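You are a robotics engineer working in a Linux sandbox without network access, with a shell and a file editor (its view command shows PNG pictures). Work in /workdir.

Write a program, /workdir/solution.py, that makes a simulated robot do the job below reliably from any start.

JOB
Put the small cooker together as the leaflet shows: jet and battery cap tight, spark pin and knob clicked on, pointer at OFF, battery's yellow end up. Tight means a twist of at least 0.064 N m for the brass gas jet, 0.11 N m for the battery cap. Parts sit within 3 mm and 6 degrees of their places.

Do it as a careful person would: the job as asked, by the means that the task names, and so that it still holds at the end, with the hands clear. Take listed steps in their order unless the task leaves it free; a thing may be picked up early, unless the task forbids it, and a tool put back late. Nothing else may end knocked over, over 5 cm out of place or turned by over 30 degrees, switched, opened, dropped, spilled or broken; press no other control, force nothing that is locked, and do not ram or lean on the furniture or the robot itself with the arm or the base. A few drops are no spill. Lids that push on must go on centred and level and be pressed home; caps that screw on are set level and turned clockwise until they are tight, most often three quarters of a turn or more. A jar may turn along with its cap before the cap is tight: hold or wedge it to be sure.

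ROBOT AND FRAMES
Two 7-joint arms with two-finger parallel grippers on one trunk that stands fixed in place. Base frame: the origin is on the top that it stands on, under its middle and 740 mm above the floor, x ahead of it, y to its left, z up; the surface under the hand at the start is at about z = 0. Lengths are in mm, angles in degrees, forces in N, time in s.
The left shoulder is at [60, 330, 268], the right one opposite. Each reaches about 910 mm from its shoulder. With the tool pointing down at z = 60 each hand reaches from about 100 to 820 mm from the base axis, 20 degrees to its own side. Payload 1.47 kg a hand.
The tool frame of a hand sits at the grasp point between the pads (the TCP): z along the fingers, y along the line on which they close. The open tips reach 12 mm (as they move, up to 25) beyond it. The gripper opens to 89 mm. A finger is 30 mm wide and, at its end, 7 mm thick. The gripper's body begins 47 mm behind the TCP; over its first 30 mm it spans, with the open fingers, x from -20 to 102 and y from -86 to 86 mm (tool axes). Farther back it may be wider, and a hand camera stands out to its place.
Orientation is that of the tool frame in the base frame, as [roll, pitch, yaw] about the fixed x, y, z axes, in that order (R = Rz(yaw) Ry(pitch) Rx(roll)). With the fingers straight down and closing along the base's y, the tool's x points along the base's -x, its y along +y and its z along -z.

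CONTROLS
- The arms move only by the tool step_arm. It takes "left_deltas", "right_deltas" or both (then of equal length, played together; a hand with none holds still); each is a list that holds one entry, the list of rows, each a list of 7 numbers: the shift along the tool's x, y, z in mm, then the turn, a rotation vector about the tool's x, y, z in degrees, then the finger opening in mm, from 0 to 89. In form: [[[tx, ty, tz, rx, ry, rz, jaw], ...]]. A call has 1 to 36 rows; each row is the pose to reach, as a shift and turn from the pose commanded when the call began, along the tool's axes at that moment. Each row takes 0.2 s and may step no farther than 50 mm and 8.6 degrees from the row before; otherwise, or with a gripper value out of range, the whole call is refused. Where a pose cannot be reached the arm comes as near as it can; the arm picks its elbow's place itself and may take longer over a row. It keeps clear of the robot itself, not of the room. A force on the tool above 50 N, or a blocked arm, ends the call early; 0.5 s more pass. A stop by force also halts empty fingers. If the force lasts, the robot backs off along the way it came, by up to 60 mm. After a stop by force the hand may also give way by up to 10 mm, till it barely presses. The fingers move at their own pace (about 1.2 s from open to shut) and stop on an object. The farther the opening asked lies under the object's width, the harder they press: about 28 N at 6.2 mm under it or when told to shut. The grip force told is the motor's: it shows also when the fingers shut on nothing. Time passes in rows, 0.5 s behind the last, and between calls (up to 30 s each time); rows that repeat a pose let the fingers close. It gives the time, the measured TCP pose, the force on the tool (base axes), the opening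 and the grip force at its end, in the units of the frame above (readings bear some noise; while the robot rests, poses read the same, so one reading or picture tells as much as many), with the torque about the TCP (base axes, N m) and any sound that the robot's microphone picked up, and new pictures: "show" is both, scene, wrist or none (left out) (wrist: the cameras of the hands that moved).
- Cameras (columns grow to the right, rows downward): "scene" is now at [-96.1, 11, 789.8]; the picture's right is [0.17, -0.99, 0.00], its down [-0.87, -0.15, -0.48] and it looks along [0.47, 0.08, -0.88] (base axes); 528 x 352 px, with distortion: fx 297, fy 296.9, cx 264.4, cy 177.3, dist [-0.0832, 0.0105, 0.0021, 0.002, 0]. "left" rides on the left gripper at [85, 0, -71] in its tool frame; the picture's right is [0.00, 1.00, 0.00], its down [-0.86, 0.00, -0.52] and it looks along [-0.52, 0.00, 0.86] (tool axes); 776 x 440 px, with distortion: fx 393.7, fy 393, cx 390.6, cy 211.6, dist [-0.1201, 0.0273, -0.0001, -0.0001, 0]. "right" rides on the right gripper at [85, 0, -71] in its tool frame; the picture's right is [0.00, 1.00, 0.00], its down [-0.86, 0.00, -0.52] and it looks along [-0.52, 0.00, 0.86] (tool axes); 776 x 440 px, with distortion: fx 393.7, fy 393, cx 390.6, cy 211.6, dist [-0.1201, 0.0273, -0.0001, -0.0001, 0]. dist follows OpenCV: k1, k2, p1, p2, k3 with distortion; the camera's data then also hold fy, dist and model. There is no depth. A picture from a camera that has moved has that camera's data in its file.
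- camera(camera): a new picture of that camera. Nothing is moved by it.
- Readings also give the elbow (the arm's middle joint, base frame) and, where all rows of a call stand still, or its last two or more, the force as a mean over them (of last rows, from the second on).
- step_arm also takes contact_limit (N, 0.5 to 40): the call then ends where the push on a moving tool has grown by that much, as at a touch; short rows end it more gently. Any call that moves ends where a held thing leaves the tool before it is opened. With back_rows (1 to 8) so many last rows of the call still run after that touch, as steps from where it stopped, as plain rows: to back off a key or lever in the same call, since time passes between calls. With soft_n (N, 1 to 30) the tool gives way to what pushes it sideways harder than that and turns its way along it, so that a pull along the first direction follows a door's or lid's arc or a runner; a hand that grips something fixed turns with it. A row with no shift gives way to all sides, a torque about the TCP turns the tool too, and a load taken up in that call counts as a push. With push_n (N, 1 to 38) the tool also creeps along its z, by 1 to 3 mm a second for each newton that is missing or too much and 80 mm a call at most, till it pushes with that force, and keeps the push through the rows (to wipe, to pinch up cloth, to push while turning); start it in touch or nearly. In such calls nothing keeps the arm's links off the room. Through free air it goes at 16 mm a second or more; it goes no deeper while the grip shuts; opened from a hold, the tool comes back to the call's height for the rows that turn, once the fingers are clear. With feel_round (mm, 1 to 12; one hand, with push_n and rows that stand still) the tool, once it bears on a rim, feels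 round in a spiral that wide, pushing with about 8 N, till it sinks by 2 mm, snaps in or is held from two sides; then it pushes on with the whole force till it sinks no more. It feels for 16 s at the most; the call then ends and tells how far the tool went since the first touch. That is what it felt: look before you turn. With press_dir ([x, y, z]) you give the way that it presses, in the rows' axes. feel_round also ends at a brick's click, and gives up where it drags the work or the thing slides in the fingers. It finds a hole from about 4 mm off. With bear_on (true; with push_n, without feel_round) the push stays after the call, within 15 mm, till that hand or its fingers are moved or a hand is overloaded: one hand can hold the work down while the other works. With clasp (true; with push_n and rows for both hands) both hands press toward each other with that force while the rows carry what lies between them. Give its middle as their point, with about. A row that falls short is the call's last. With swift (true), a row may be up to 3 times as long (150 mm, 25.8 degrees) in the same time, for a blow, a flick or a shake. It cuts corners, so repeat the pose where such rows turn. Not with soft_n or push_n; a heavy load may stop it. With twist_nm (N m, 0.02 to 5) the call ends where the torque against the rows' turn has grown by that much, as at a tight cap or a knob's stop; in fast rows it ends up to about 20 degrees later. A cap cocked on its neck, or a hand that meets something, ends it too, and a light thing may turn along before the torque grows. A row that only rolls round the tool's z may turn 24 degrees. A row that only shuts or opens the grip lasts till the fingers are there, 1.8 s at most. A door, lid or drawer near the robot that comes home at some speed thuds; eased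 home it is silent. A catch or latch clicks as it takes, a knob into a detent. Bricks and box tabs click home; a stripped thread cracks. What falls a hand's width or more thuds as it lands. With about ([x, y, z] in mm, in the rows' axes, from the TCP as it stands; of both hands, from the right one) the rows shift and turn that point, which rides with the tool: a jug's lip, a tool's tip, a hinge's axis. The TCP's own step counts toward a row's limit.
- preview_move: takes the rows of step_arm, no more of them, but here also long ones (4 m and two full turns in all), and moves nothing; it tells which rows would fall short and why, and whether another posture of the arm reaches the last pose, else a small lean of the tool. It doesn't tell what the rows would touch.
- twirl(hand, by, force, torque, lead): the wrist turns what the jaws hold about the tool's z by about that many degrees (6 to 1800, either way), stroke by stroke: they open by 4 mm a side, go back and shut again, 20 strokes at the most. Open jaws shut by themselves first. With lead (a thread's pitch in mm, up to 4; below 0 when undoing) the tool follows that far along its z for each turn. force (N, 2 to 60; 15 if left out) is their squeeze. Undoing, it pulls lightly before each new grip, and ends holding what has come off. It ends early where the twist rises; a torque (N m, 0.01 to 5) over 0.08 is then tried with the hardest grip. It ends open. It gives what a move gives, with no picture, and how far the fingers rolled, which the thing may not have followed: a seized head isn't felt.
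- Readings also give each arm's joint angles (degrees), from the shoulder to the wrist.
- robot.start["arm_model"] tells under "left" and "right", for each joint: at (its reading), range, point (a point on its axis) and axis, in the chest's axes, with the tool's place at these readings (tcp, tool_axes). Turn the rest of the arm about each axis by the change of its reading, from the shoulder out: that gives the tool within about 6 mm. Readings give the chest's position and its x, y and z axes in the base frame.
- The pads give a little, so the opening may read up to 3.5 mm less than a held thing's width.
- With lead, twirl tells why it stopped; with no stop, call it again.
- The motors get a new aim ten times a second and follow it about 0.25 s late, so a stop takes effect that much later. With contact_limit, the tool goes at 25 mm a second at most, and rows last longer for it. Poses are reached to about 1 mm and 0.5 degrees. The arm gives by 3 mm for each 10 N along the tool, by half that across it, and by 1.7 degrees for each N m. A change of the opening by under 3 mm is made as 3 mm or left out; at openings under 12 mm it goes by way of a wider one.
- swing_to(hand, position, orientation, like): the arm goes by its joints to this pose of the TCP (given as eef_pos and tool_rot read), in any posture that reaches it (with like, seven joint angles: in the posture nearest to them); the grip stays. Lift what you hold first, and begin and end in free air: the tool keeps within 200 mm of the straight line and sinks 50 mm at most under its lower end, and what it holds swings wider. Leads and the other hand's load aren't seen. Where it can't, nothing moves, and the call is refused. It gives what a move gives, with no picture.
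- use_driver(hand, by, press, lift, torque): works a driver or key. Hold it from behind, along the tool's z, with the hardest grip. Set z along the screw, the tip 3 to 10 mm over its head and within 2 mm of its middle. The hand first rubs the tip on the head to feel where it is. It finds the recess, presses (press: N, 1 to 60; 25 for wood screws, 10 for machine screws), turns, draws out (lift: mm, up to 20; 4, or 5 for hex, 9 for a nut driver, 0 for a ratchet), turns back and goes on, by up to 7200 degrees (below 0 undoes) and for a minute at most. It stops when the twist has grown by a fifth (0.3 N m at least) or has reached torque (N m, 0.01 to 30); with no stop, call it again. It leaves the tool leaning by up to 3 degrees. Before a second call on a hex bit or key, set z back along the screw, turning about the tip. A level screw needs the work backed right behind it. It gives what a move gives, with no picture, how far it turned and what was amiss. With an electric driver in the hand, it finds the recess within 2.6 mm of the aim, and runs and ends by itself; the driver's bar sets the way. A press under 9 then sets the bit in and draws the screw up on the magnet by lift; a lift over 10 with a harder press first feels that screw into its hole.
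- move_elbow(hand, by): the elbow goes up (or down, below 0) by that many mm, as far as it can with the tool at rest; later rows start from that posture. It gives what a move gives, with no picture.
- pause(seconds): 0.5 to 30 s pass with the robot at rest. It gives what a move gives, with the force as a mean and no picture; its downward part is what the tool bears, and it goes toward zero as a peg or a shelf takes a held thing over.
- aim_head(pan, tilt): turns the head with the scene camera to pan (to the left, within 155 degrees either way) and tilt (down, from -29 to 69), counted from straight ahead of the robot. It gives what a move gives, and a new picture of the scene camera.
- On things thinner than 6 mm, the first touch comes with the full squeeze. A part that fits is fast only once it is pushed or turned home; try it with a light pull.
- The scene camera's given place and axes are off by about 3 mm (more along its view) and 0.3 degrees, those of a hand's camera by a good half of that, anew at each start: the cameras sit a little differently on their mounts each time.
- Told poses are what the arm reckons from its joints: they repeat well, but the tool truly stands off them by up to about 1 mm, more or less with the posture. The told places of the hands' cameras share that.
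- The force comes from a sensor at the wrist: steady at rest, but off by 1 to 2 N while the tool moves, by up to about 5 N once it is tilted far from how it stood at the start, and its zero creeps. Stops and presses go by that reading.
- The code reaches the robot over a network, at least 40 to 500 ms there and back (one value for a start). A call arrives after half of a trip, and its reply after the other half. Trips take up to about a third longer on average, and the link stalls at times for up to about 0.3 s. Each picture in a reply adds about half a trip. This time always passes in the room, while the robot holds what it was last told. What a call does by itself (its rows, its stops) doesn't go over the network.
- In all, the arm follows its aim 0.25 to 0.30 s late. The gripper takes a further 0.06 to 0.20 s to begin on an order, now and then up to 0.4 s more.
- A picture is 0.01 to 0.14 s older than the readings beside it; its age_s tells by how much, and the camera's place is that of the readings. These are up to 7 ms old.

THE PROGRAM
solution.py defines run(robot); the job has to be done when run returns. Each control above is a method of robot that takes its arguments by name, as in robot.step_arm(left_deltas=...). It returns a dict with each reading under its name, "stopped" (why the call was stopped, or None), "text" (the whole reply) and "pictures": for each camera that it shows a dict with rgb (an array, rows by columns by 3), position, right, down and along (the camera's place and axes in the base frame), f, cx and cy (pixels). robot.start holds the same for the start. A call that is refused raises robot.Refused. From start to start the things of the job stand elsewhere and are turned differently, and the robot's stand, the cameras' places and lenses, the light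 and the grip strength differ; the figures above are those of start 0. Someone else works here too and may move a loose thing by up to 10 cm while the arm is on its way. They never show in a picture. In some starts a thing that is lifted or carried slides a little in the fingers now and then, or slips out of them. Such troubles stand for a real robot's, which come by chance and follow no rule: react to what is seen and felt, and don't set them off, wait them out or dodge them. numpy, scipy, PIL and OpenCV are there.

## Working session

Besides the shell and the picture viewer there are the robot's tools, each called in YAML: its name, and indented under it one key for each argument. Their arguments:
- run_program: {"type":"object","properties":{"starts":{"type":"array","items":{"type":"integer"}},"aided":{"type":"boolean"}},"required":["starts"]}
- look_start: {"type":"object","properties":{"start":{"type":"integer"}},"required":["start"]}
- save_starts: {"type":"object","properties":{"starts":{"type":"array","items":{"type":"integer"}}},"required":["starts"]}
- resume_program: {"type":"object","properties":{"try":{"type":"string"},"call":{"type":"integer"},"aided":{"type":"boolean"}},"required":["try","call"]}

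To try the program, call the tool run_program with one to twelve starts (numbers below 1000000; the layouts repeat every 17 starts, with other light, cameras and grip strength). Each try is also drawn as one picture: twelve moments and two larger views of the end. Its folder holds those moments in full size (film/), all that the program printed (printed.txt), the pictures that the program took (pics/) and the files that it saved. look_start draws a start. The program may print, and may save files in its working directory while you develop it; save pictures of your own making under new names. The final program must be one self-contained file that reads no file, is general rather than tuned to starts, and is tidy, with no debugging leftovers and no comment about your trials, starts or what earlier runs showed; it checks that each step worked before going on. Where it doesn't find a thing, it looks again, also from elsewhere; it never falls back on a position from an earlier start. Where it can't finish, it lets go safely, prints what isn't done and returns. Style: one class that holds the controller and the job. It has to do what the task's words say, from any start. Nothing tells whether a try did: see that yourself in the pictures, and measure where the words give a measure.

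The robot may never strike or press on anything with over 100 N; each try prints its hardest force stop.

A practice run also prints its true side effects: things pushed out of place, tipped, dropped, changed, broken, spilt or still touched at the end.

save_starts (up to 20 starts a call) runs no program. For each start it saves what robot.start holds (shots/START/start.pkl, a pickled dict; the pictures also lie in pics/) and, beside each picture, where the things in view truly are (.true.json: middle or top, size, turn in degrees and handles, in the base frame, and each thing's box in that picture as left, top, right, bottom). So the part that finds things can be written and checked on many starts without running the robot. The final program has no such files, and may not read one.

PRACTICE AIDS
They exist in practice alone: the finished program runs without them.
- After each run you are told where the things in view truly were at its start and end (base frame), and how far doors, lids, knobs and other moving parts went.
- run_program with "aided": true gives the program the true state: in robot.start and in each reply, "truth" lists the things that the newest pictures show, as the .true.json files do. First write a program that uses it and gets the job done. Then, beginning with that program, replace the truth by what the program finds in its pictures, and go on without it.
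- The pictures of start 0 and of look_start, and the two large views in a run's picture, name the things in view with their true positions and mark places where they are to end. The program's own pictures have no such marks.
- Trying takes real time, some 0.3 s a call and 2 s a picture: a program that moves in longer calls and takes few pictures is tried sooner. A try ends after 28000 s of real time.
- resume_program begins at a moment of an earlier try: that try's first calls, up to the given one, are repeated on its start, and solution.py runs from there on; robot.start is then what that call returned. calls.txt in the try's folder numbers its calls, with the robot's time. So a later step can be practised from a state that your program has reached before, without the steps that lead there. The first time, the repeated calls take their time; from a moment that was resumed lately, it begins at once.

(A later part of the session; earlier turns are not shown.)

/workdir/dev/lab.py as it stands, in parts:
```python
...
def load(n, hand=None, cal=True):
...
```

run_program:
  starts: [1,3,6,8,10,11,13,14,15,16,17,22]
  aided: true

```text
start 1: the program ran to its end; ended at 752 s after 381 calls; force stops 0; side effects: none; picture: runs/034_start1/film.png
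truly, at the start (base frame, mm): small cooker body middle [282.0, 131.0, 45.0], turned -84.0 degrees; burner cup middle [161.0, 584.0, 21.0], turned -49.0 degrees; drip ring middle [334.0, -160.0, 10.0], turned -87.0 degrees; brass flame ring middle [181.0, 435.0, 14.0], turned 69.0 degrees; burner crown middle [203.0, 358.0, 13.0], turned -90.0 degrees; round pot stand middle [348.0, 440.0, 29.0], turned -90.0 degrees; knob collar middle [195.0, -115.0, 9.0], turned -81.0 degrees; ignition battery middle [385.0, -272.0, 29.0], turned -87.0 degrees; spark pin middle [315.0, -276.0, 26.0], turned 93.0 degrees; flame knob middle [196.0, -206.0, 18.0], turned -37.0 degrees; battery cap middle [180.0, -282.0, 17.0], turned 93.0 degrees; leaflet middle [576.0, 82.0, 133.0], turned -89.0 degrees; fittings tray middle [281.0, -192.0, 9.0], turned -87.0 degrees; burner tray middle [303.0, 440.0, 7.0], turned -90.0 degrees
truly, at the end (base frame, mm): small cooker body middle [282.0, 131.0, 45.0], turned -84.0 degrees; burner cup middle [276.0, 188.0, 71.0], turned 107.0 degrees; drip ring middle [277.0, 189.0, 76.0], turned -111.0 degrees; brass flame ring middle [276.0, 188.0, 94.0], turned 15.0 degrees; burner crown middle [276.0, 188.0, 105.0], turned -129.0 degrees; round pot stand middle [277.0, 188.0, 95.0], turned -84.0 degrees; knob collar middle [238.0, 44.0, 75.0], turned -16.0 degrees; spark pin middle [313.0, 192.0, 72.0], turned -106.0 degrees; flame knob middle [238.0, 44.0, 93.0], turned -84.0 degrees; battery cap middle [344.0, 55.0, 83.0], turned 70.0 degrees; burner tray middle [303.0, 440.0, 7.0], turned -90.0 degrees; fittings tray middle [281.0, -192.0, 9.0], turned -87.0 degrees; leaflet middle [576.0, 82.0, 133.0], turned -89.0 degrees
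jet tries 2 felt 0
done 11 calls 381 real 1146

start 3: the program ran to its end; ended at 856 s after 496 calls; force stops 0; side effects: none; picture: runs/034_start3/film.png
truly, at the start (base frame, mm): small cooker body middle [285.0, -123.0, 45.0], turned -93.0 degrees; burner cup middle [132.0, 210.0, 21.0], turned 166.0 degrees; drip ring middle [385.0, -427.0, 10.0], turned -96.0 degrees; brass flame ring middle [218.0, 339.0, 12.0], turned 40.0 degrees; burner crown middle [253.0, 108.0, 13.0], turned -90.0 degrees; round pot stand middle [398.0, 190.0, 29.0], turned -90.0 degrees; knob collar middle [250.0, -372.0, 9.0], turned -96.0 degrees; ignition battery middle [419.0, -546.0, 29.0], turned -96.0 degrees; brass gas jet middle [279.0, -533.0, 14.0], turned 84.0 degrees; spark pin middle [349.0, -540.0, 26.0], turned 84.0 degrees; flame knob middle [242.0, -454.0, 18.0], turned -46.0 degrees; battery cap middle [215.0, -527.0, 17.0], turned 84.0 degrees; leaflet middle [616.0, -114.0, 133.0], turned -90.0 degrees; fittings tray middle [327.0, -452.0, 9.0], turned -96.0 degrees; burner tray middle [353.0, 190.0, 7.0], turned -90.0 degrees
truly, at the end (base frame, mm): small cooker body middle [286.0, -123.0, 45.0], turned -93.0 degrees; burner cup middle [290.0, -65.0, 71.0], turned 147.0 degrees; drip ring middle [290.0, -65.0, 76.0], turned 5.0 degrees; brass flame ring middle [290.0, -66.0, 94.0], turned -98.0 degrees; burner crown middle [290.0, -66.0, 105.0], turned -123.0 degrees; round pot stand middle [289.0, -65.0, 95.0], turned 177.0 degrees; knob collar middle [229.0, -202.0, 75.0], turned -130.0 degrees; spark pin middle [326.0, -68.0, 72.0], turned -125.0 degrees; flame knob middle [229.0, -203.0, 93.0], turned -93.0 degrees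; battery cap middle [336.0, -209.0, 83.0], turned 102.0 degrees; fittings tray middle [327.0, -452.0, 9.0], turned -96.0 degrees; burner tray middle [353.0, 190.0, 7.0], turned -90.0 degrees
burner cup tries 2 felt 0
knob tries 1 felt 22
done 11 calls 496 real 1238

start 6: the program ran to its end; ended at 483 s after 254 calls; force stops 0; side effects: none; picture: runs/034_start6/film.png
truly, at the start (base frame, mm): small cooker body middle [262.0, 134.0, 45.0], turned -170.0 degrees; drip ring middle [408.0, -110.0, 10.0], turned -90.0 degrees; brass flame ring middle [253.0, 482.0, 14.0], turned -90.0 degrees; burner crown middle [253.0, 408.0, 13.0], turned -90.0 degrees; round pot stand middle [398.0, 490.0, 29.0], turned -90.0 degrees; knob collar middle [242.0, -74.0, 9.0], turned -1.0 degrees; ignition battery middle [453.0, -225.0, 29.0], turned -90.0 degrees; brass gas jet middle [313.0, -225.0, 14.0], turned 90.0 degrees; spark pin middle [383.0, -225.0, 26.0], turned 90.0 degrees; flame knob middle [283.0, -152.0, 18.0], turned 39.0 degrees; battery cap middle [248.0, -225.0, 17.0], turned 90.0 degrees; fittings tray middle [353.0, -140.0, 9.0], turned -90.0 degrees; burner tray middle [353.0, 490.0, 7.0], turned -90.0 degrees; leaflet middle [618.0, 185.0, 133.0], turned -90.0 degrees
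truly, at the end (base frame, mm): small cooker body middle [262.0, 134.0, 45.0], turned -170.0 degrees; drip ring middle [408.0, -110.0, 10.0], turned -90.0 degrees; burner crown middle [253.0, 408.0, 13.0], turned -90.0 degrees; round pot stand middle [398.0, 490.0, 29.0], turned -90.0 degrees; knob collar middle [242.0, -74.0, 9.0], turned -1.0 degrees; ignition battery middle [453.0, -225.0, 29.0], turned -90.0 degrees; brass gas jet middle [318.0, 144.0, 66.0], turned 85.0 degrees; spark pin middle [325.0, 107.0, 72.0], turned 163.0 degrees; flame knob middle [283.0, -152.0, 18.0], turned 39.0 degrees; battery cap middle [248.0, -225.0, 17.0], turned 90.0 degrees; burner tray middle [353.0, 490.0, 7.0], turned -90.0 degrees; fittings tray middle [353.0, -140.0, 9.0], turned -90.0 degrees; leaflet middle [618.0, 185.0, 133.0], turned -90.0 degrees
spark pin tries 1 felt 28
Stopped: the burner cup is not to be found. Not done: burner cup, drip ring, flame ring, crown, collar, knob, battery, battery cap, pot stand.
done 2 calls 254 real 659

start 8: the program ran to its end; ended at 722 s after 369 calls; force stops 0; side effects: none; picture: runs/034_start8/film.png
truly, at the start (base frame, mm): small cooker body middle [215.0, 16.0, 45.0], turned -86.0 degrees; drip ring middle [332.0, -280.0, 10.0], turned -89.0 degrees; brass flame ring middle [180.0, 342.0, 14.0], turned 150.0 degrees; burner crown middle [200.0, 265.0, 13.0], turned -90.0 degrees; round pot stand middle [344.0, 348.0, 29.0], turned -90.0 degrees; knob collar middle [192.0, -240.0, 9.0], turned -89.0 degrees; ignition battery middle [379.0, -395.0, 29.0], turned -89.0 degrees; brass gas jet middle [239.0, -396.0, 14.0], turned 91.0 degrees; spark pin middle [309.0, -396.0, 26.0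], turned 91.0 degrees; flame knob middle [223.0, -306.0, 18.0], turned 100.0 degrees; leaflet middle [570.0, -36.0, 133.0], turned -88.0 degrees; fittings tray middle [278.0, -311.0, 9.0], turned -89.0 degrees; burner tray middle [299.0, 348.0, 7.0], turned -90.0 degrees
truly, at the end (base frame, mm): small cooker body middle [215.0, 16.0, 45.0], turned -86.0 degrees; burner cup middle [212.0, 74.0, 71.0], turned 19.0 degrees; drip ring middle [211.0, 74.0, 76.0], turned -86.0 degrees; brass flame ring middle [213.0, 73.0, 94.0], turned -72.0 degrees; burner crown middle [213.0, 73.0, 105.0], turned 79.0 degrees; round pot stand middle [212.0, 74.0, 95.0], turned -87.0 degrees; knob collar middle [168.0, -69.0, 75.0], turned -131.0 degrees; spark pin middle [249.0, 76.0, 72.0], turned -87.0 degrees; flame knob middle [168.0, -69.0, 93.0], turned -87.0 degrees; battery cap middle [275.0, -63.0, 83.0], turned 99.0 degrees; burner tray middle [299.0, 348.0, 7.0], turned -90.0 degrees; fittings tray middle [278.0, -311.0, 9.0], turned -89.0 degrees
collar tries 1 felt 7
done 11 calls 369 real 1124

start 10: the program ran to its end; ended at 1051 s after 578 calls; force stops 0; side effects: none; picture: runs/034_start10/film.png
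truly, at the start (base frame, mm): small cooker body middle [308.0, -127.0, 45.0], turned 22.0 degrees; burner cup middle [253.0, 268.0, 25.0], turned -90.0 degrees; drip ring middle [372.0, -394.0, 10.0], turned 74.0 degrees; brass flame ring middle [87.0, 200.0, 10.0], turned 180.0 degrees; burner crown middle [253.0, 108.0, 13.0], turned -90.0 degrees; round pot stand middle [398.0, 190.0, 29.0], turned -90.0 degrees; knob collar middle [231.0, -370.0, 9.0], turned 102.0 degrees; ignition battery middle [448.0, -531.0, 29.0], turned -92.0 degrees; brass gas jet middle [308.0, -527.0, 14.0], turned 88.0 degrees; spark pin middle [378.0, -529.0, 26.0], turned 88.0 degrees; flame knob middle [224.0, -450.0, 18.0], turned 49.0 degrees; battery cap middle [243.0, -525.0, 17.0], turned 88.0 degrees; leaflet middle [618.0, -115.0, 133.0], turned -90.0 degrees; burner tray middle [353.0, 190.0, 7.0], turned -90.0 degrees
truly, at the end (base frame, mm): small cooker body middle [308.0, -127.0, 45.0], turned 22.0 degrees; burner cup middle [254.0, -148.0, 71.0], turned -128.0 degrees; drip ring middle [255.0, -148.0, 76.0], turned 81.0 degrees; brass flame ring middle [254.0, -148.0, 94.0], turned 94.0 degrees; burner crown middle [254.0, -148.0, 105.0], turned -157.0 degrees; round pot stand middle [255.0, -148.0, 95.0], turned -158.0 degrees; knob collar middle [404.0, -144.0, 75.0], turned -175.0 degrees; spark pin middle [240.0, -113.0, 72.0], turned 92.0 degrees; flame knob middle [404.0, -144.0, 93.0], turned 22.0 degrees; battery cap middle [363.0, -45.0, 83.0], turned -171.0 degrees; fittings tray middle [350.0, -443.0, 9.0], turned -92.0 degrees; burner tray middle [353.0, 190.0, 7.0], turned -90.0 degrees
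slid spark pin [ 2.3 -0.4 -1.9] 1
spark pin tries 1 felt 50
flame ring tries 2 felt 0
done 11 calls 578 real 1416

start 11: the program ran to its end; ended at 873 s after 490 calls; force stops 0; side effects: none; picture: runs/034_start11/film.png
truly, at the start (base frame, mm): small cooker body middle [315.0, -132.0, 45.0], turned -89.0 degrees; burner cup middle [132.0, 184.0, 21.0], turned -163.0 degrees; drip ring middle [412.0, -417.0, 10.0], turned -103.0 degrees; brass flame ring middle [230.0, 289.0, 15.0], turned -102.0 degrees; burner crown middle [253.0, 108.0, 13.0], turned -90.0 degrees; round pot stand middle [398.0, 190.0, 29.0], turned -90.0 degrees; knob collar middle [259.0, -381.0, 9.0], turned -94.0 degrees; ignition battery middle [432.0, -551.0, 29.0], turned -94.0 degrees; brass gas jet middle [293.0, -541.0, 14.0], turned 86.0 degrees; spark pin middle [362.0, -546.0, 26.0], turned 86.0 degrees; flame knob middle [279.0, -467.0, 18.0], turned -168.0 degrees; battery cap middle [228.0, -536.0, 17.0], turned 86.0 degrees; leaflet middle [628.0, -103.0, 133.0], turned -89.0 degrees; burner tray middle [353.0, 190.0, 7.0], turned -90.0 degrees
truly, at the end (base frame, mm): small cooker body middle [315.0, -132.0, 45.0], turned -89.0 degrees; burner cup middle [315.0, -75.0, 71.0], turned -57.0 degrees; drip ring middle [315.0, -75.0, 76.0], turned -56.0 degrees; brass flame ring middle [316.0, -76.0, 94.0], turned -42.0 degrees; burner crown middle [316.0, -77.0, 105.0], turned -134.0 degrees; round pot stand middle [315.0, -75.0, 95.0], turned -89.0 degrees; knob collar middle [265.0, -216.0, 75.0], turned -108.0 degrees; spark pin middle [352.0, -74.0, 72.0], turned -114.0 degrees; flame knob middle [265.0, -216.0, 93.0], turned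 -89.0 degrees; battery cap middle [372.0, -214.0, 83.0], turned 108.0 degrees; fittings tray middle [339.0, -459.0, 9.0], turned -94.0 degrees; burner tray middle [353.0, 190.0, 7.0], turned -90.0 degrees
slid flame ring [ 1.1 -0.1  1. ] 3
crown tries 1 felt 35
done 11 calls 490 real 1254

start 13: the program ran to its end; ended at 839 s after 485 calls; force stops 0; side effects: none; picture: runs/034_start13/film.png
truly, at the start (base frame, mm): small cooker body middle [237.0, -111.0, 45.0], turned 174.0 degrees; burner cup middle [202.0, 342.0, 21.0], turned -89.0 degrees; drip ring middle [403.0, -415.0, 10.0], turned -118.0 degrees; brass flame ring middle [49.0, 194.0, 10.0], turned 169.0 degrees; burner crown middle [253.0, 108.0, 13.0], turned -90.0 degrees; round pot stand middle [398.0, 190.0, 29.0], turned -90.0 degrees; knob collar middle [262.0, -364.0, 9.0], turned 20.0 degrees; ignition battery middle [441.0, -541.0, 29.0], turned -91.0 degrees; brass gas jet middle [301.0, -538.0, 14.0], turned 89.0 degrees; spark pin middle [371.0, -540.0, 26.0], turned 89.0 degrees; flame knob middle [258.0, -462.0, 18.0], turned -41.0 degrees; battery cap middle [236.0, -536.0, 17.0], turned 89.0 degrees; leaflet middle [629.0, -113.0, 133.0], turned -89.0 degrees; burner tray middle [353.0, 190.0, 7.0], turned -90.0 degrees; fittings tray middle [344.0, -454.0, 9.0], turned -91.0 degrees
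truly, at the end (base frame, mm): small cooker body middle [237.0, -111.0, 45.0], turned 174.0 degrees; burner cup middle [295.0, -117.0, 71.0], turned -35.0 degrees; drip ring middle [295.0, -117.0, 76.0], turned -93.0 degrees; brass flame ring middle [294.0, -117.0, 94.0], turned 58.0 degrees; burner crown middle [294.0, -117.0, 105.0], turned -141.0 degrees; round pot stand middle [295.0, -118.0, 95.0], turned -96.0 degrees; knob collar middle [161.0, -50.0, 75.0], turned -166.0 degrees; spark pin middle [290.0, -155.0, 72.0], turned -143.0 degrees; flame knob middle [161.0, -51.0, 93.0], turned 174.0 degrees; battery cap middle [149.0, -157.0, 83.0], turned 128.0 degrees; fittings tray middle [344.0, -454.0, 9.0], turned -91.0 degrees; burner tray middle [353.0, 190.0, 7.0], turned -90.0 degrees
spark pin tries 1 felt 28
done 11 calls 485 real 1239

start 14: the program ran to its end; ended at 788 s after 356 calls; force stops 0; side effects: none; picture: runs/034_start14/film.png
truly, at the start (base frame, mm): small cooker body middle [357.0, 166.0, 45.0], turned 97.0 degrees; burner cup middle [85.0, 641.0, 21.0], turned 64.0 degrees; drip ring middle [408.0, -126.0, 10.0], turned -90.0 degrees; brass flame ring middle [62.0, 506.0, 10.0], turned -178.0 degrees; round pot stand middle [398.0, 490.0, 29.0], turned -90.0 degrees; knob collar middle [289.0, -90.0, 9.0], turned 48.0 degrees; ignition battery middle [454.0, -241.0, 29.0], turned -90.0 degrees; spark pin middle [384.0, -242.0, 26.0], turned 90.0 degrees; flame knob middle [231.0, -178.0, 18.0], turned 108.0 degrees; battery cap middle [249.0, -242.0, 17.0], turned 90.0 degrees; leaflet middle [626.0, 173.0, 133.0], turned -89.0 degrees; burner tray middle [353.0, 490.0, 7.0], turned -90.0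 degrees; fittings tray middle [353.0, -157.0, 9.0], turned -90.0 degrees
truly, at the end (base frame, mm): small cooker body middle [358.0, 166.0, 45.0], turned 97.0 degrees; burner cup middle [365.0, 109.0, 71.0], turned -4.0 degrees; drip ring middle [365.0, 110.0, 76.0], turned -68.0 degrees; brass flame ring middle [366.0, 110.0, 94.0], turned 151.0 degrees; burner crown middle [366.0, 109.0, 105.0], turned -83.0 degrees; round pot stand middle [365.0, 110.0, 95.0], turned -83.0 degrees; knob collar middle [400.0, 255.0, 75.0], turned 84.0 degrees; spark pin middle [327.0, 105.0, 72.0], turned 167.0 degrees; flame knob middle [400.0, 254.0, 93.0], turned 97.0 degrees; battery cap middle [294.0, 242.0, 83.0], turned 97.0 degrees; burner tray middle [353.0, 490.0, 7.0], turned -90.0 degrees; fittings tray middle [353.0, -157.0, 9.0], turned -90.0 degrees; leaflet middle [626.0, 173.0, 133.0], turned -89.0 degrees
slid knob [ 0.  -0.4  4.7] 0
done 11 calls 356 real 1119

start 15: the program ran to its end; ended at 780 s after 392 calls; force stops 0; side effects: none; picture: runs/034_start15/film.png
truly, at the start (base frame, mm): small cooker body middle [277.0, 29.0, 45.0], turned -179.0 degrees; burner cup middle [142.0, 420.0, 21.0], turned -5.0 degrees; drip ring middle [419.0, -249.0, 10.0], turned -93.0 degrees; brass flame ring middle [261.0, 464.0, 14.0], turned 67.0 degrees; burner crown middle [253.0, 308.0, 13.0], turned -90.0 degrees; round pot stand middle [398.0, 390.0, 29.0], turned -90.0 degrees; knob collar middle [281.0, -200.0, 9.0], turned -93.0 degrees; ignition battery middle [458.0, -366.0, 29.0], turned -93.0 degrees; brass gas jet middle [318.0, -359.0, 14.0], turned 87.0 degrees; spark pin middle [388.0, -362.0, 26.0], turned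 87.0 degrees; flame knob middle [249.0, -263.0, 18.0], turned 173.0 degrees; battery cap middle [253.0, -356.0, 17.0], turned 87.0 degrees; fittings tray middle [362.0, -276.0, 9.0], turned -93.0 degrees; leaflet middle [624.0, 100.0, 133.0], turned -92.0 degrees; burner tray middle [353.0, 390.0, 7.0], turned -90.0 degrees
truly, at the end (base frame, mm): small cooker body middle [277.0, 28.0, 45.0], turned -179.0 degrees; burner cup middle [334.0, 30.0, 71.0], turned 11.0 degrees; drip ring middle [334.0, 30.0, 76.0], turned -47.0 degrees; brass flame ring middle [334.0, 29.0, 94.0], turned 61.0 degrees; burner crown middle [334.0, 29.0, 105.0], turned -74.0 degrees; round pot stand middle [334.0, 29.0, 95.0], turned -89.0 degrees; knob collar middle [193.0, 79.0, 75.0], turned -16.0 degrees; spark pin middle [335.0, -8.0, 72.0], turned -162.0 degrees; flame knob middle [193.0, 78.0, 93.0], turned -179.0 degrees; battery cap middle [196.0, -29.0, 83.0], turned 138.0 degrees; burner tray middle [353.0, 390.0, 7.0], turned -90.0 degrees; fittings tray middle [362.0, -276.0, 9.0], turned -93.0 degrees; leaflet middle [624.0, 100.0, 133.0], turned -92.0 degrees
spark pin tries 1 felt 28
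knob tries 1 felt 13
done 11 calls 392 real 1185

start 16: the program ran to its end; ended at 879 s after 433 calls; force stops 0; side effects: none; picture: runs/034_start16/film.png
truly, at the start (base frame, mm): small cooker body middle [274.0, -15.0, 45.0], turned -170.0 degrees; burner cup middle [222.0, 435.0, 21.0], turned 137.0 degrees; drip ring middle [406.0, -308.0, 10.0], turned -91.0 degrees; brass flame ring middle [219.0, 319.0, 14.0], turned -73.0 degrees; round pot stand middle [364.0, 275.0, 29.0], turned -94.0 degrees; ignition battery middle [449.0, -424.0, 29.0], turned -91.0 degrees; spark pin middle [379.0, -423.0, 26.0], turned 89.0 degrees; leaflet middle [620.0, 114.0, 133.0], turned -92.0 degrees; fittings tray middle [350.0, -338.0, 9.0], turned -91.0 degrees; burner tray middle [319.0, 278.0, 7.0], turned -94.0 degrees
truly, at the end (base frame, mm): small cooker body middle [274.0, -15.0, 45.0], turned -170.0 degrees; burner cup middle [331.0, -5.0, 71.0], turned -3.0 degrees; drip ring middle [330.0, -5.0, 76.0], turned -6.0 degrees; brass flame ring middle [331.0, -6.0, 94.0], turned -122.0 degrees; burner crown middle [331.0, -6.0, 105.0], turned -114.0 degrees; round pot stand middle [330.0, -4.0, 95.0], turned -170.0 degrees; knob collar middle [184.0, 22.0, 75.0], turned -79.0 degrees; spark pin middle [337.0, -42.0, 72.0], turned 171.0 degrees; flame knob middle [184.0, 22.0, 93.0], turned -170.0 degrees; battery cap middle [203.0, -84.0, 83.0], turned 163.0 degrees; fittings tray middle [350.0, -338.0, 9.0], turned -91.0 degrees; burner tray middle [319.0, 278.0, 7.0], turned -94.0 degrees; leaflet middle [620.0, 114.0, 133.0], turned -92.0 degrees
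spark pin tries 1 felt 24
done 11 calls 433 real 1321

start 17: the program ran to its end; ended at 720 s after 378 calls; force stops 0; side effects: none; picture: runs/034_start17/film.png
truly, at the start (base frame, mm): small cooker body middle [281.0, 83.0, 45.0], turned -87.0 degrees; burner cup middle [224.0, 508.0, 25.0], turned -26.0 degrees; drip ring middle [380.0, -249.0, 10.0], turned -102.0 degrees; brass flame ring middle [222.0, 401.0, 14.0], turned 79.0 degrees; burner crown middle [238.0, 327.0, 13.0], turned -92.0 degrees; round pot stand middle [386.0, 403.0, 29.0], turned -92.0 degrees; knob collar middle [223.0, -148.0, 9.0], turned -176.0 degrees; ignition battery middle [400.0, -371.0, 29.0], turned -102.0 degrees; brass gas jet middle [263.0, -341.0, 14.0], turned 78.0 degrees; spark pin middle [332.0, -356.0, 26.0], turned 78.0 degrees; flame knob middle [235.0, -258.0, 18.0], turned -52.0 degrees; battery cap middle [200.0, -328.0, 17.0], turned 78.0 degrees; leaflet middle [621.0, 71.0, 133.0], turned -87.0 degrees; fittings tray middle [320.0, -267.0, 9.0], turned -102.0 degrees; burner tray middle [341.0, 405.0, 7.0], turned -92.0 degrees
truly, at the end (base frame, mm): small cooker body middle [281.0, 82.0, 45.0], turned -87.0 degrees; burner cup middle [279.0, 139.0, 71.0], turned -39.0 degrees; drip ring middle [279.0, 140.0, 76.0], turned -69.0 degrees; brass flame ring middle [279.0, 140.0, 94.0], turned 123.0 degrees; burner crown middle [279.0, 139.0, 105.0], turned 15.0 degrees; round pot stand middle [279.0, 140.0, 95.0], turned -87.0 degrees; knob collar middle [233.0, -2.0, 75.0], turned -173.0 degrees; spark pin middle [316.0, 142.0, 72.0], turned -157.0 degrees; flame knob middle [233.0, -3.0, 93.0], turned -87.0 degrees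; battery cap middle [340.0, 2.0, 83.0], turned -156.0 degrees; burner tray middle [341.0, 405.0, 7.0], turned -92.0 degrees; fittings tray middle [320.0, -267.0, 9.0], turned -102.0 degrees
done 11 calls 378 real 1153

start 22: the program ran to its end; ended at 789 s after 385 calls; force stops 0; side effects: none; picture: runs/034_start22/film.png
truly, at the start (base frame, mm): small cooker body middle [312.0, 97.0, 45.0], turned -15.0 degrees; burner cup middle [124.0, 553.0, 21.0], turned -43.0 degrees; drip ring middle [387.0, -180.0, 10.0], turned -85.0 degrees; brass flame ring middle [253.0, 432.0, 14.0], turned -90.0 degrees; burner crown middle [253.0, 358.0, 13.0], turned -90.0 degrees; round pot stand middle [398.0, 440.0, 29.0], turned -90.0 degrees; knob collar middle [222.0, -142.0, 9.0], turned 87.0 degrees; ignition battery middle [442.0, -291.0, 29.0], turned -85.0 degrees; brass gas jet middle [302.0, -303.0, 14.0], turned 95.0 degrees; spark pin middle [372.0, -297.0, 26.0], turned 95.0 degrees; flame knob middle [254.0, -255.0, 18.0], turned 13.0 degrees; battery cap middle [238.0, -309.0, 17.0], turned 95.0 degrees; fittings tray middle [335.0, -215.0, 9.0], turned -85.0 degrees; leaflet middle [628.0, 144.0, 133.0], turned -91.0 degrees; burner tray middle [353.0, 440.0, 7.0], turned -90.0 degrees
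truly, at the end (base frame, mm): small cooker body middle [312.0, 96.0, 45.0], turned -16.0 degrees; burner cup middle [257.0, 111.0, 71.0], turned -164.0 degrees; drip ring middle [257.0, 111.0, 76.0], turned -85.0 degrees; brass flame ring middle [257.0, 112.0, 94.0], turned -150.0 degrees; burner crown middle [257.0, 111.0, 105.0], turned 179.0 degrees; round pot stand middle [257.0, 111.0, 95.0], turned -106.0 degrees; knob collar middle [378.0, 24.0, 75.0], turned 57.0 degrees; spark pin middle [267.0, 148.0, 72.0], turned 96.0 degrees; flame knob middle [378.0, 24.0, 93.0], turned -15.0 degrees; battery cap middle [406.0, 127.0, 83.0], turned 52.0 degrees; burner tray middle [353.0, 440.0, 7.0], turned -90.0 degrees; fittings tray middle [335.0, -215.0, 9.0], turned -85.0 degrees
drip ring tries 2 felt 0
flame ring tries 1 felt 21
done 11 calls 385 real 1192
```

```bash
cd /workdir/dev; grep -n "burner cup\|table\|STEP\|TRAVEL" ../runs/034_start6/log.txt | cut -c1-170 | head -60; python3 - <<'E'
import pickle
m=pickle.load(open('/workdir/runs/034_start6/meta.pkl','rb'))
for e in m:
    t=e['truth'].get('burner cup')
    print(e['n'],e['hand'],e['cur'],e['tool'][:3,3].round(), t and (t['centre'],t['tilt'],t.get('box')))
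E
```

```text
82:  see burner cup 0.71 True [ 61.5 484.7   0.1] yaw0.0 tilt0.0  [4, 7, 11, 14, 18, 21, 25, 28]
89:  table -478 845.7588474881579 523.700028796132
90:STEP jet call 72 real 205
136:STEP spark pin call 104 real 378
206:STEP burner cup call 160 real 494
207:  plan burner cup m 0.8 to [318.3 143.3  50.2] left [-0.   0.  50.2] lean 0 cost 535 0.5s
215:  see burner cup 0.87 True [ 61.5 484.8  -0.1] yaw0.0 tilt0.0 err [ 0.5 -0.2 -0.1] yaw0.0 truetilt 0 [167]
218:  see burner cup 0.83 True [ 61.5 484.7  -0.1] yaw-0.0 tilt0.0 err [ 0.5 -0.3 -0.1] yaw0.0 truetilt 0 [167, 169]
221:  see burner cup 0.80 True [ 61.5 484.8  -0.1] yaw-0.0 tilt0.0 err [ 0.5 -0.2 -0.1] yaw-0.0 truetilt 0 [167, 169, 171]
223:  grip burner cup True
231:  see burner cup 0.14 False [ 61.6 485.1 159. ] yaw90.0 tilt179.9 err [ 39.7   2.1 181. ] yaw0.0 truetilt 68 [179]
232:  see burner cup 0.20 False [ 31.3 490.7  -0.1] yaw-0.0 tilt0.0 err [ 9.3  7.7 21.9] yaw-0.0 truetilt 68 [179]
233:  see burner cup 0.20 False [ 19.2 487.6   0.4] yaw-0.0 tilt0.0 err [-2.8  4.6 22.4] yaw0.0 truetilt 68 [179]
234:  see burner cup 0.15 False [ 32.  480.2  -0.3] yaw0.0 tilt0.0 err [10.  -2.8 21.7] yaw-0.0 truetilt 68 [179]
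241:  see burner cup 0.19 False [ -8.  379.7  -0.2] yaw0.0 tilt0.0  [182, 185]
242:  see burner cup 0.18 False [  6.3 384.8   0.4] yaw-0.0 tilt0.0  [182, 185]
243:  see burner cup 0.12 False [247.4 410.5   3.9] yaw-0.0 tilt0.0  [182, 185]
272:  see burner cup 0.17 False [ 44.9 484.5   0. ] yaw-0.0 tilt0.0 err [22.9  1.5 22. ] yaw0.0 truetilt 68 [191, 194, 197, 200, 204, 207, 210, 213]
273:  see burner cup 0.16 False [ 46.1 477.   -0.1] yaw0.0 tilt0.0 err [24.1 -6.  21.9] yaw0.0 truetilt 68 [191, 194, 197, 200, 204, 207, 210, 213]
274:  see burner cup 0.14 False [ 34.9 478.7   0.8] yaw-0.0 tilt0.0 err [12.9 -4.3 22.8] yaw0.0 truetilt 68 [191, 194, 197, 200, 204, 207, 210, 213]
288:  see burner cup 0.14 False [463.1 400.7   4.3] yaw-0.0 tilt0.0  [217, 220, 223, 226]
289:  see burner cup 0.11 False [463.5 581.6   4. ] yaw-0.0 tilt0.0  [217, 220, 223, 226]
290:  see burner cup 0.11 False [ 46.6 482.4  -0.4] yaw0.0 tilt0.0  [217, 220, 223, 226]
303:  see burner cup 0.16 False [281.  437.5   4.3] yaw0.0 tilt0.0  [229, 232, 235, 238]
304:  see burner cup 0.10 False [485.4 161.7  -0.1] yaw0.0 tilt0.0  [229, 232, 235, 238]
305:  see burner cup 0.09 False [326.2 385.3   4.2] yaw0.0 tilt0.0  [229, 232, 235, 238]
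319:  see burner cup 0.10 False [ 398.7 -142.8    4.5] yaw-0.0 tilt0.0  [242, 245, 248, 251]
320:  see burner cup 0.09 False [ 391.4 -144.7    4.1] yaw0.0 tilt0.0  [242, 245, 248, 251]
321:  see burner cup 0.07 False [ 382.6 -135.9    4.4] yaw-0.0 tilt0.0  [242, 245, 248, 251]
4 left  [253. 465. 315.] ([61.0, 485.0, 21.0], 0, None)
7 left  [432. 465. 315.] None
11 left  [433. 205. 315.] ([61.0, 485.0, 21.0], 0, None)
14 left  [263. 205. 314.] ([61.0, 485.0, 21.0], 0, None)
18 right  [ 262. -364.  316.] ([61.0, 485.0, 21.0], 0, None)
21 right  [ 432. -364.  317.] ([61.0, 485.0, 21.0], 0, None)
25 right  [ 433. -104.  317.] ([61.0, 485.0, 21.0], 0, None)
28 right  [266. -89. 316.] ([61.0, 485.0, 21.0], 0, None)
32 right  [314. 141. 150.] ([61.0, 485.0, 21.0], 0, None)
35 right  [314. 141. 150.] ([61.0, 485.0, 21.0], 0, None)
38 right  [314. 141. 150.] ([61.0, 485.0, 21.0], 0, None)
41 right  [315. 141. 150.] ([61.0, 485.0, 21.0], 0, None)
44 right  [315. 141. 260.] ([61.0, 485.0, 21.0], 0, None)
47 right  [315. 141. 260.] ([61.0, 485.0, 21.0], 0, None)
50 right  [314. 141. 260.] ([61.0, 485.0, 21.0], 0, None)
54 left  [318. 143. 150.] None
57 left  [318. 143. 150.] ([61.0, 485.0, 21.0], 0, None)
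60 left  [318. 143. 150.] ([61.0, 485.0, 21.0], 0, None)
63 left  [318. 143. 150.] None
66 left  [319. 143. 260.] None
69 left  [318. 143. 260.] ([61.0, 485.0, 21.0], 0, None)
72 left  [318. 143. 260.] None
76 right jet [ 313. -226.  168.] None
78 right jet [ 312. -226.   87.] None
80 right jet [ 313. -226.   32.] None
86 right jet [319. 144. 168.] None
88 right jet [318. 143. 117.] None
104 right jet [319. 142. 190.] ([61.0, 485.0, 21.0], 0, None)
107 right spark pin [ 393. -220.  176.] None
109 right spark pin [ 392. -220.   87.] None
111 right spark pin [ 392. -220.   40.] None
117 right spark pin [323. 118. 176.] None
119 right spark pin [323. 118. 122.] None
160 right spark pin [322. 117. 189.] None
167 left burner cup [ 62. 485. 191.] ([61.0, 485.0, 21.0], 0, None)
169 left burner cup [ 61. 485.  83.] ([61.0, 485.0, 21.0], 0, None)
171 left burner cup [ 61. 485.  50.] ([61.0, 485.0, 21.0], 0, None)
179 left burner cup [ 61. 485. 199.] ([22.0, 483.0, 24.0], 68, None)
182 left burner cup [261. 518. 179.] ([22.0, 483.0, 24.0], 68, None)
185 left burner cup [261. 428. 179.] None
191 left burner cup [254. 482. 319.] ([22.0, 483.0, 24.0], 68, None)
194 left burner cup [432. 468. 319.] None
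197 left burner cup [430. 206. 319.] ([22.0, 483.0, 24.0], 68, None)
200 left burner cup [260. 206. 319.] ([22.0, 483.0, 24.0], 68, None)
204 right burner cup [ 263. -366.  315.] ([22.0, 483.0, 24.0], 68, None)
207 right burner cup [ 434. -365.  315.] ([22.0, 483.0, 24.0], 68, None)
210 right burner cup [ 431. -108.  315.] ([22.0, 483.0, 24.0], 68, None)
213 right burner cup [266. -93. 315.] ([22.0, 483.0, 24.0], 68, None)
217 left burner cup [279. 406. 189.] ([22.0, 483.0, 24.0], 68, None)
220 left burner cup [450. 406. 189.] None
223 left burner cup [281. 568. 189.] ([22.0, 483.0, 24.0], 68, None)
226 left burner cup [452. 568. 189.] None
229 left burner cup [280. 216. 189.] None
232 left burner cup [450. 216. 189.] None
235 left burner cup [280.  26. 189.] None
238 left burner cup [450.  26. 189.] None
242 right burner cup [ 281. -198.  185.] None
245 right burner cup [ 451. -198.  185.] None
248 right burner cup [ 283. -358.  185.] None
251 right burner cup [ 453. -358.  185.] None
```

View /workdir/runs/034_start6/film.png

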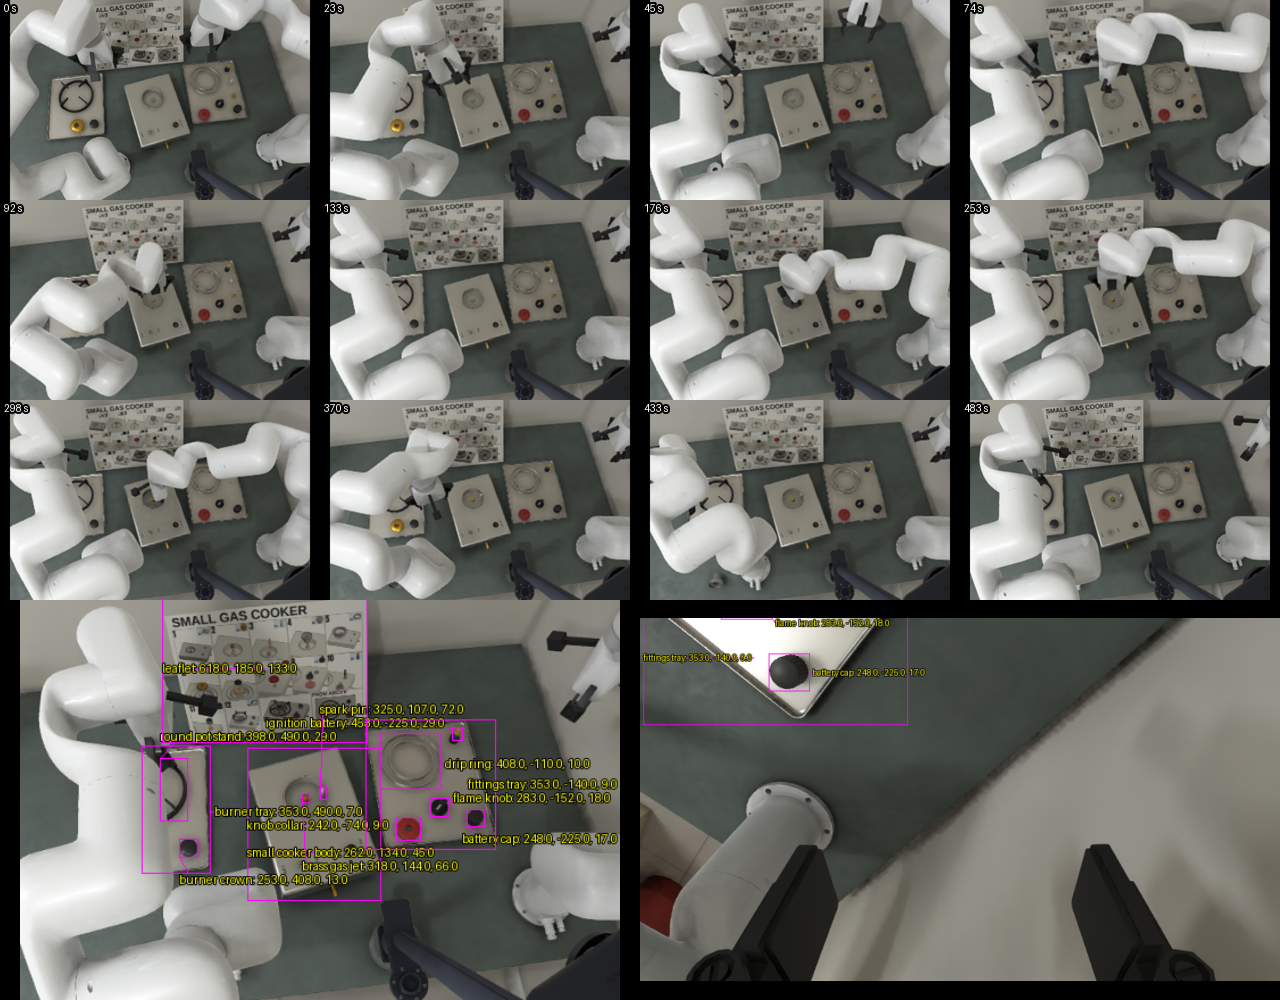

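```bash
cd /workdir/dev; sed -n 206,232p ../runs/034_start6/log.txt | cut -c1-260; ./pv 034_start6 2 0.8 171 179
```

```text
STEP burner cup call 160 real 494
  plan burner cup m 0.8 to [318.3 143.3  50.2] left [-0.   0.  50.2] lean 0 cost 535 0.5s
   #161 t334 r swing [ 360.4 -372.4  299.5] yaw-90 tilt0 F [-0.1  0.  -0.4] Tz0.01 w88.7     [ -9 -35   1 136   0  79 -99]
   #162 t336 l swing [355.2 277.3 239.5] yaw42 tilt0 F [-0.4  0.2 -0.2] Tz0.02 w88.7     [  10  -34    1  146    0   69 -128]
   #163 t338 l swing [541.6 264.  369.9] yaw90 tilt65 F [-2.  -1.9  0.2] Tz0.33 w88.7     [  27  -29  -12  143   85    4 -138]
   #164 t341 l swing [266.5 293.6 209.7] yaw-174 tilt0 F [-0.2  0.2  0.3] Tz0.01 w88.7     [  48  -24  -28  140  167  -61 -146]
   #165 t344 l swing [ 61.9 484.5 190.7] yaw-90 tilt0 F [-0.2  0.2 -0.1] Tz-0.01 w88.7     [ -61  -33  -18  152  169  -60 -160]
   #166 t345 l step_ [ 62.  484.6 190.7] yaw-90 tilt0 F [-0.3  0.3 -0.3] Tz0.00 w66.7     
   #167 look
  see burner cup 0.87 True [ 61.5 484.8  -0.1] yaw0.0 tilt0.0 err [ 0.5 -0.2 -0.1] yaw0.0 truetilt 0 [167]
   #168 t347 l step_ [ 61.4 485.2  83.4] yaw-90 tilt0 F [-0.5  0.  -0.1] Tz0.01 w66.7     
   #169 look
  see burner cup 0.83 True [ 61.5 484.7  -0.1] yaw-0.0 tilt0.0 err [ 0.5 -0.3 -0.1] yaw0.0 truetilt 0 [167, 169]
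   #170 t350 l step_ [ 61.1 484.9  50.1] yaw-90 tilt0 F [-0.2  0.1  0. ] Tz0.01 w66.7 {'contact_limit': 6}    
   #171 look
  see burner cup 0.80 True [ 61.5 484.8  -0.1] yaw-0.0 tilt0.0 err [ 0.5 -0.2 -0.1] yaw-0.0 truetilt 0 [167, 169, 171]
   #172 t351 l step_ [ 61.2 484.9  50.3] yaw-90 tilt0 F [-0.4 -0.1  0.2] Tz0.00 w58.0     
  grip burner cup True
   #173 t353 l step_ [ 62.  484.9  65.7] yaw-90 tilt0 F [-0.2 -0.1 -0.8] Tz0.01 w58.0 {'contact_limit': 10}    
   #174 t355 l step_ [ 61.5 485.  159. ] yaw-90 tilt0 F [ 0.   0.6 -0.1] Tz0.00 w19.2  STOP e held thing left the tool; the commanded pose is now the measured one   
   #175 t357 l step_ [ 61.5 484.8 159. ] yaw-90 tilt0 F [-0.2 -0.1  0.1] Tz0.00 w66.7     
   #176 t358 l step_ [ 61.  484.8 178.7] yaw-90 tilt0 F [-0.2 -0.1 -0.3] Tz0.01 w66.7     
   #177 t359 l step_ [ 61.1 485.2 199. ] yaw-90 tilt0 F [-0.3  0.   0. ] Tz0.01 w66.7     
   #178 t360 l step_ [ 61.1 485.2 198.9] yaw-90 tilt0 F [-0.2  0.1 -0.3] Tz0.01 w88.7     
   #179 look
  see burner cup 0.14 False [ 61.6 485.1 159. ] yaw90.0 tilt179.9 err [ 39.7   2.1 181. ] yaw0.0 truetilt 68 [179]
  see burner cup 0.20 False [ 31.3 490.7  -0.1] yaw-0.0 tilt0.0 err [ 9.3  7.7 21.9] yaw-0.0 truetilt 68 [179]
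```

View /tmp/a.png

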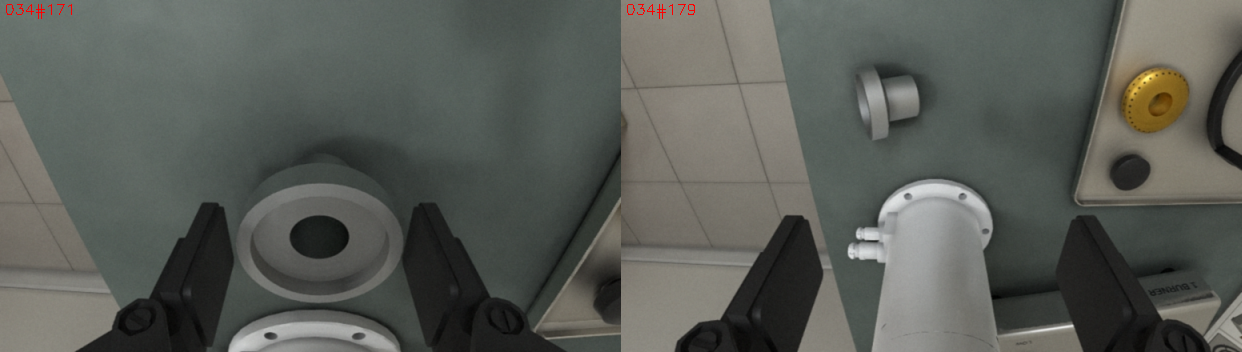

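```bash
cd /workdir/dev; grep -h -c "held thing left" ../runs/03[234]*/log.txt | tr '\n' ' '; echo; grep -B2 "held thing left" ../runs/03[0-9]*/log.txt | cut -c1-170; ./lg 34 1 jet 14; ./lg 34 3 "burner cup" 12; ./lg 34 10 "flame ring" 14; ./lg 34 22 "drip ring" 12
```

```text
0 0 0 0 0 1 0 0 0 0 0 0 0 0 1 0 0 0 0 0 0 0 0 1 0 
../runs/033_start12/log.txt-  grip crown True
../runs/033_start12/log.txt-   #268 look
../runs/033_start12/log.txt:   #269 t564 l step_ [196.3 324.4  53.6] yaw165 tilt0 F [-0.3 -0.5  0.4] Tz-0.01 w4.8 {'contact_limit': 10} STOP e held thing left the tool; t
--
../runs/034_start10/log.txt-  grip flame ring True
../runs/034_start10/log.txt-   #346 t627 l step_ [ 87.9 198.8  49.5] yaw90 tilt22 F [ 0.2  0.8 -2.6] Tz0.01 w58.0 {'contact_limit': 10}    
../runs/034_start10/log.txt:   #347 t629 l step_ [ 87.5 158.4 138. ] yaw90 tilt22 F [ 0.2  0.6 -1. ] Tz0.02 w0.0  STOP e held thing left the tool; the commanded pose is n
--
../runs/034_start6/log.txt-  grip burner cup True
../runs/034_start6/log.txt-   #173 t353 l step_ [ 62.  484.9  65.7] yaw-90 tilt0 F [-0.2 -0.1 -0.8] Tz0.01 w58.0 {'contact_limit': 10}    
../runs/034_start6/log.txt:   #174 t355 l step_ [ 61.5 485.  159. ] yaw-90 tilt0 F [ 0.   0.6 -0.1] Tz0.00 w19.2  STOP e held thing left the tool; the commanded pose is n
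STEP jet call 71 real 202
 plan jet m 0.8 to [276.1 188.5 57. ] left [-0. 0. 28.] lean 0 cost 538 0.9s
 see jet 0.78 True [244.6 -279. 4. ] yaw32.7 err [-0.4 -0. -0. ] yaw-0.3 tt 0 [75]
 see jet 0.77 True [244.6 -279. 4. ] yaw33.0 err [-0.4 -0. -0. ] tt 0 [75, 77]
 see jet 0.40 False [244.6 -279. 4. ] yaw33.1 err [-47.4 -31. -0. ] yaw1.1 tt 0 [75, 77, 79]
 see jet 0.78 True [290.9 -247.7 3.7] yaw32.0 err [-1.1 0.3 -0.3] tt 0 [79]
 grip jet False
 plan jet m 0.8 to [276.1 188.5 57. ] right [5. 0. 28.] lean 0 cost 290 0.7s
 see jet 0.76 True [291.8 -247.8 4. ] yaw32.1 err [-0.2 0.2 0. ] yaw0.1 tt 0 [87]
 see jet 0.76 True [291.9 -247.8 4. ] yaw32.1 err [-0.1 0.2 0. ] yaw0.1 tt 0 [87, 89]
 see jet 0.77 True [291.9 -247.9 4.1] yaw32.1 err [-0.1 0.1 0.1] yaw0.1 tt 0 [87, 89, 91]
 grip jet True
 held jet [4.8 -0. 28.5] was [5. 0. 28.5] lean [0. -0. -0.] err [0.2 0.1 -0. ] yaw-0.2 tt 0 [66 66 68 68 32]
 held jet [4.7 -0. 28.5] was [4.8 -0. 28.5] lean [0. -0. -0.] err [-0.2 -0.3 -0.5] yaw-0.2 tt 0 [61 63 64 63 34]
STEP burner cup call 137 real 464
 plan burner cup m 0.8 to [289.5 -64.5 50.1] right [13. 0. 50.1] lean 12 cost 539 0.9s
 refused 139 swing_to
 refused 141 swing_to
 refused 143 swing_to
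 refused 145 swing_to
 refused 147 swing_to
 refused 149 swing_to
 refused 151 swing_to
 refused 153 swing_to
 refused 155 swing_to
 TRAVEL False right [95. 7. -18. 118. 14. 47. 129.] [72. 1. -3. 122. 12. 50. 128.]
STEP flame ring call 223 real 709
 plan flame ring m 0.8 to [254.2 -148.2 84. ] right [9. 0. 31.6] lean 12 cost 601 1.0s
 refused 224 swing_to
 refused 226 swing_to
 refused 228 swing_to
 refused 230 swing_to
 refused 232 swing_to
 refused 234 swing_to
 TRAVEL False right [75. 3. 10. 126. 6. 39. 156.] [56. -6. 10. 131. 4. 47. 155.]
 refused 235 swing_to
 refused 237 swing_to
 refused 239 swing_to
 refused 241 swing_to
 refused 243 swing_to
STEP drip ring call 157 real 506
 plan drip ring m 0.8 to [256.4 112.3 70. ] right [-0. -68. 29.6] lean 0 cost 25 0.5s
 see drip ring 0.69 True [387.4 -180.6 4. ] err [0.4 -0.6 -0. ] tt 0 [161]
 see drip ring 0.34 False [387.4 -180.6 4. ] err [68.4 2.4 -0. ] tt 0 [161, 163]
 see drip ring 0.61 True [327. -183. 4.1] err [8. 0. 0.1] tt 0 [163]
 grip drip ring False
 plan drip ring m 0.8 to [256.4 112.3 70. ] right [-0. -68. 29.6] lean 0 cost 36 0.4s
 see drip ring 0.60 True [319.1 -183.1 3.5] err [0.1 -0.1 -0.5] tt 0 [169]
 see drip ring 0.66 True [319. -183.1 4. ] err [-0. -0.1 -0. ] tt 0 [169, 171]
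 see drip ring 0.63 True [319. -183. 4.1] err [0. -0. 0.1] tt 0 [169, 171, 173]
 grip drip ring True
 held drip ring [0.1 -67.7 30.2] was [0.2 -68. 29.4] lean [-0.5 -0.3 0.2] err [-0.5 1.1 1.1] tt 1 [39 58 61 48 33]
```

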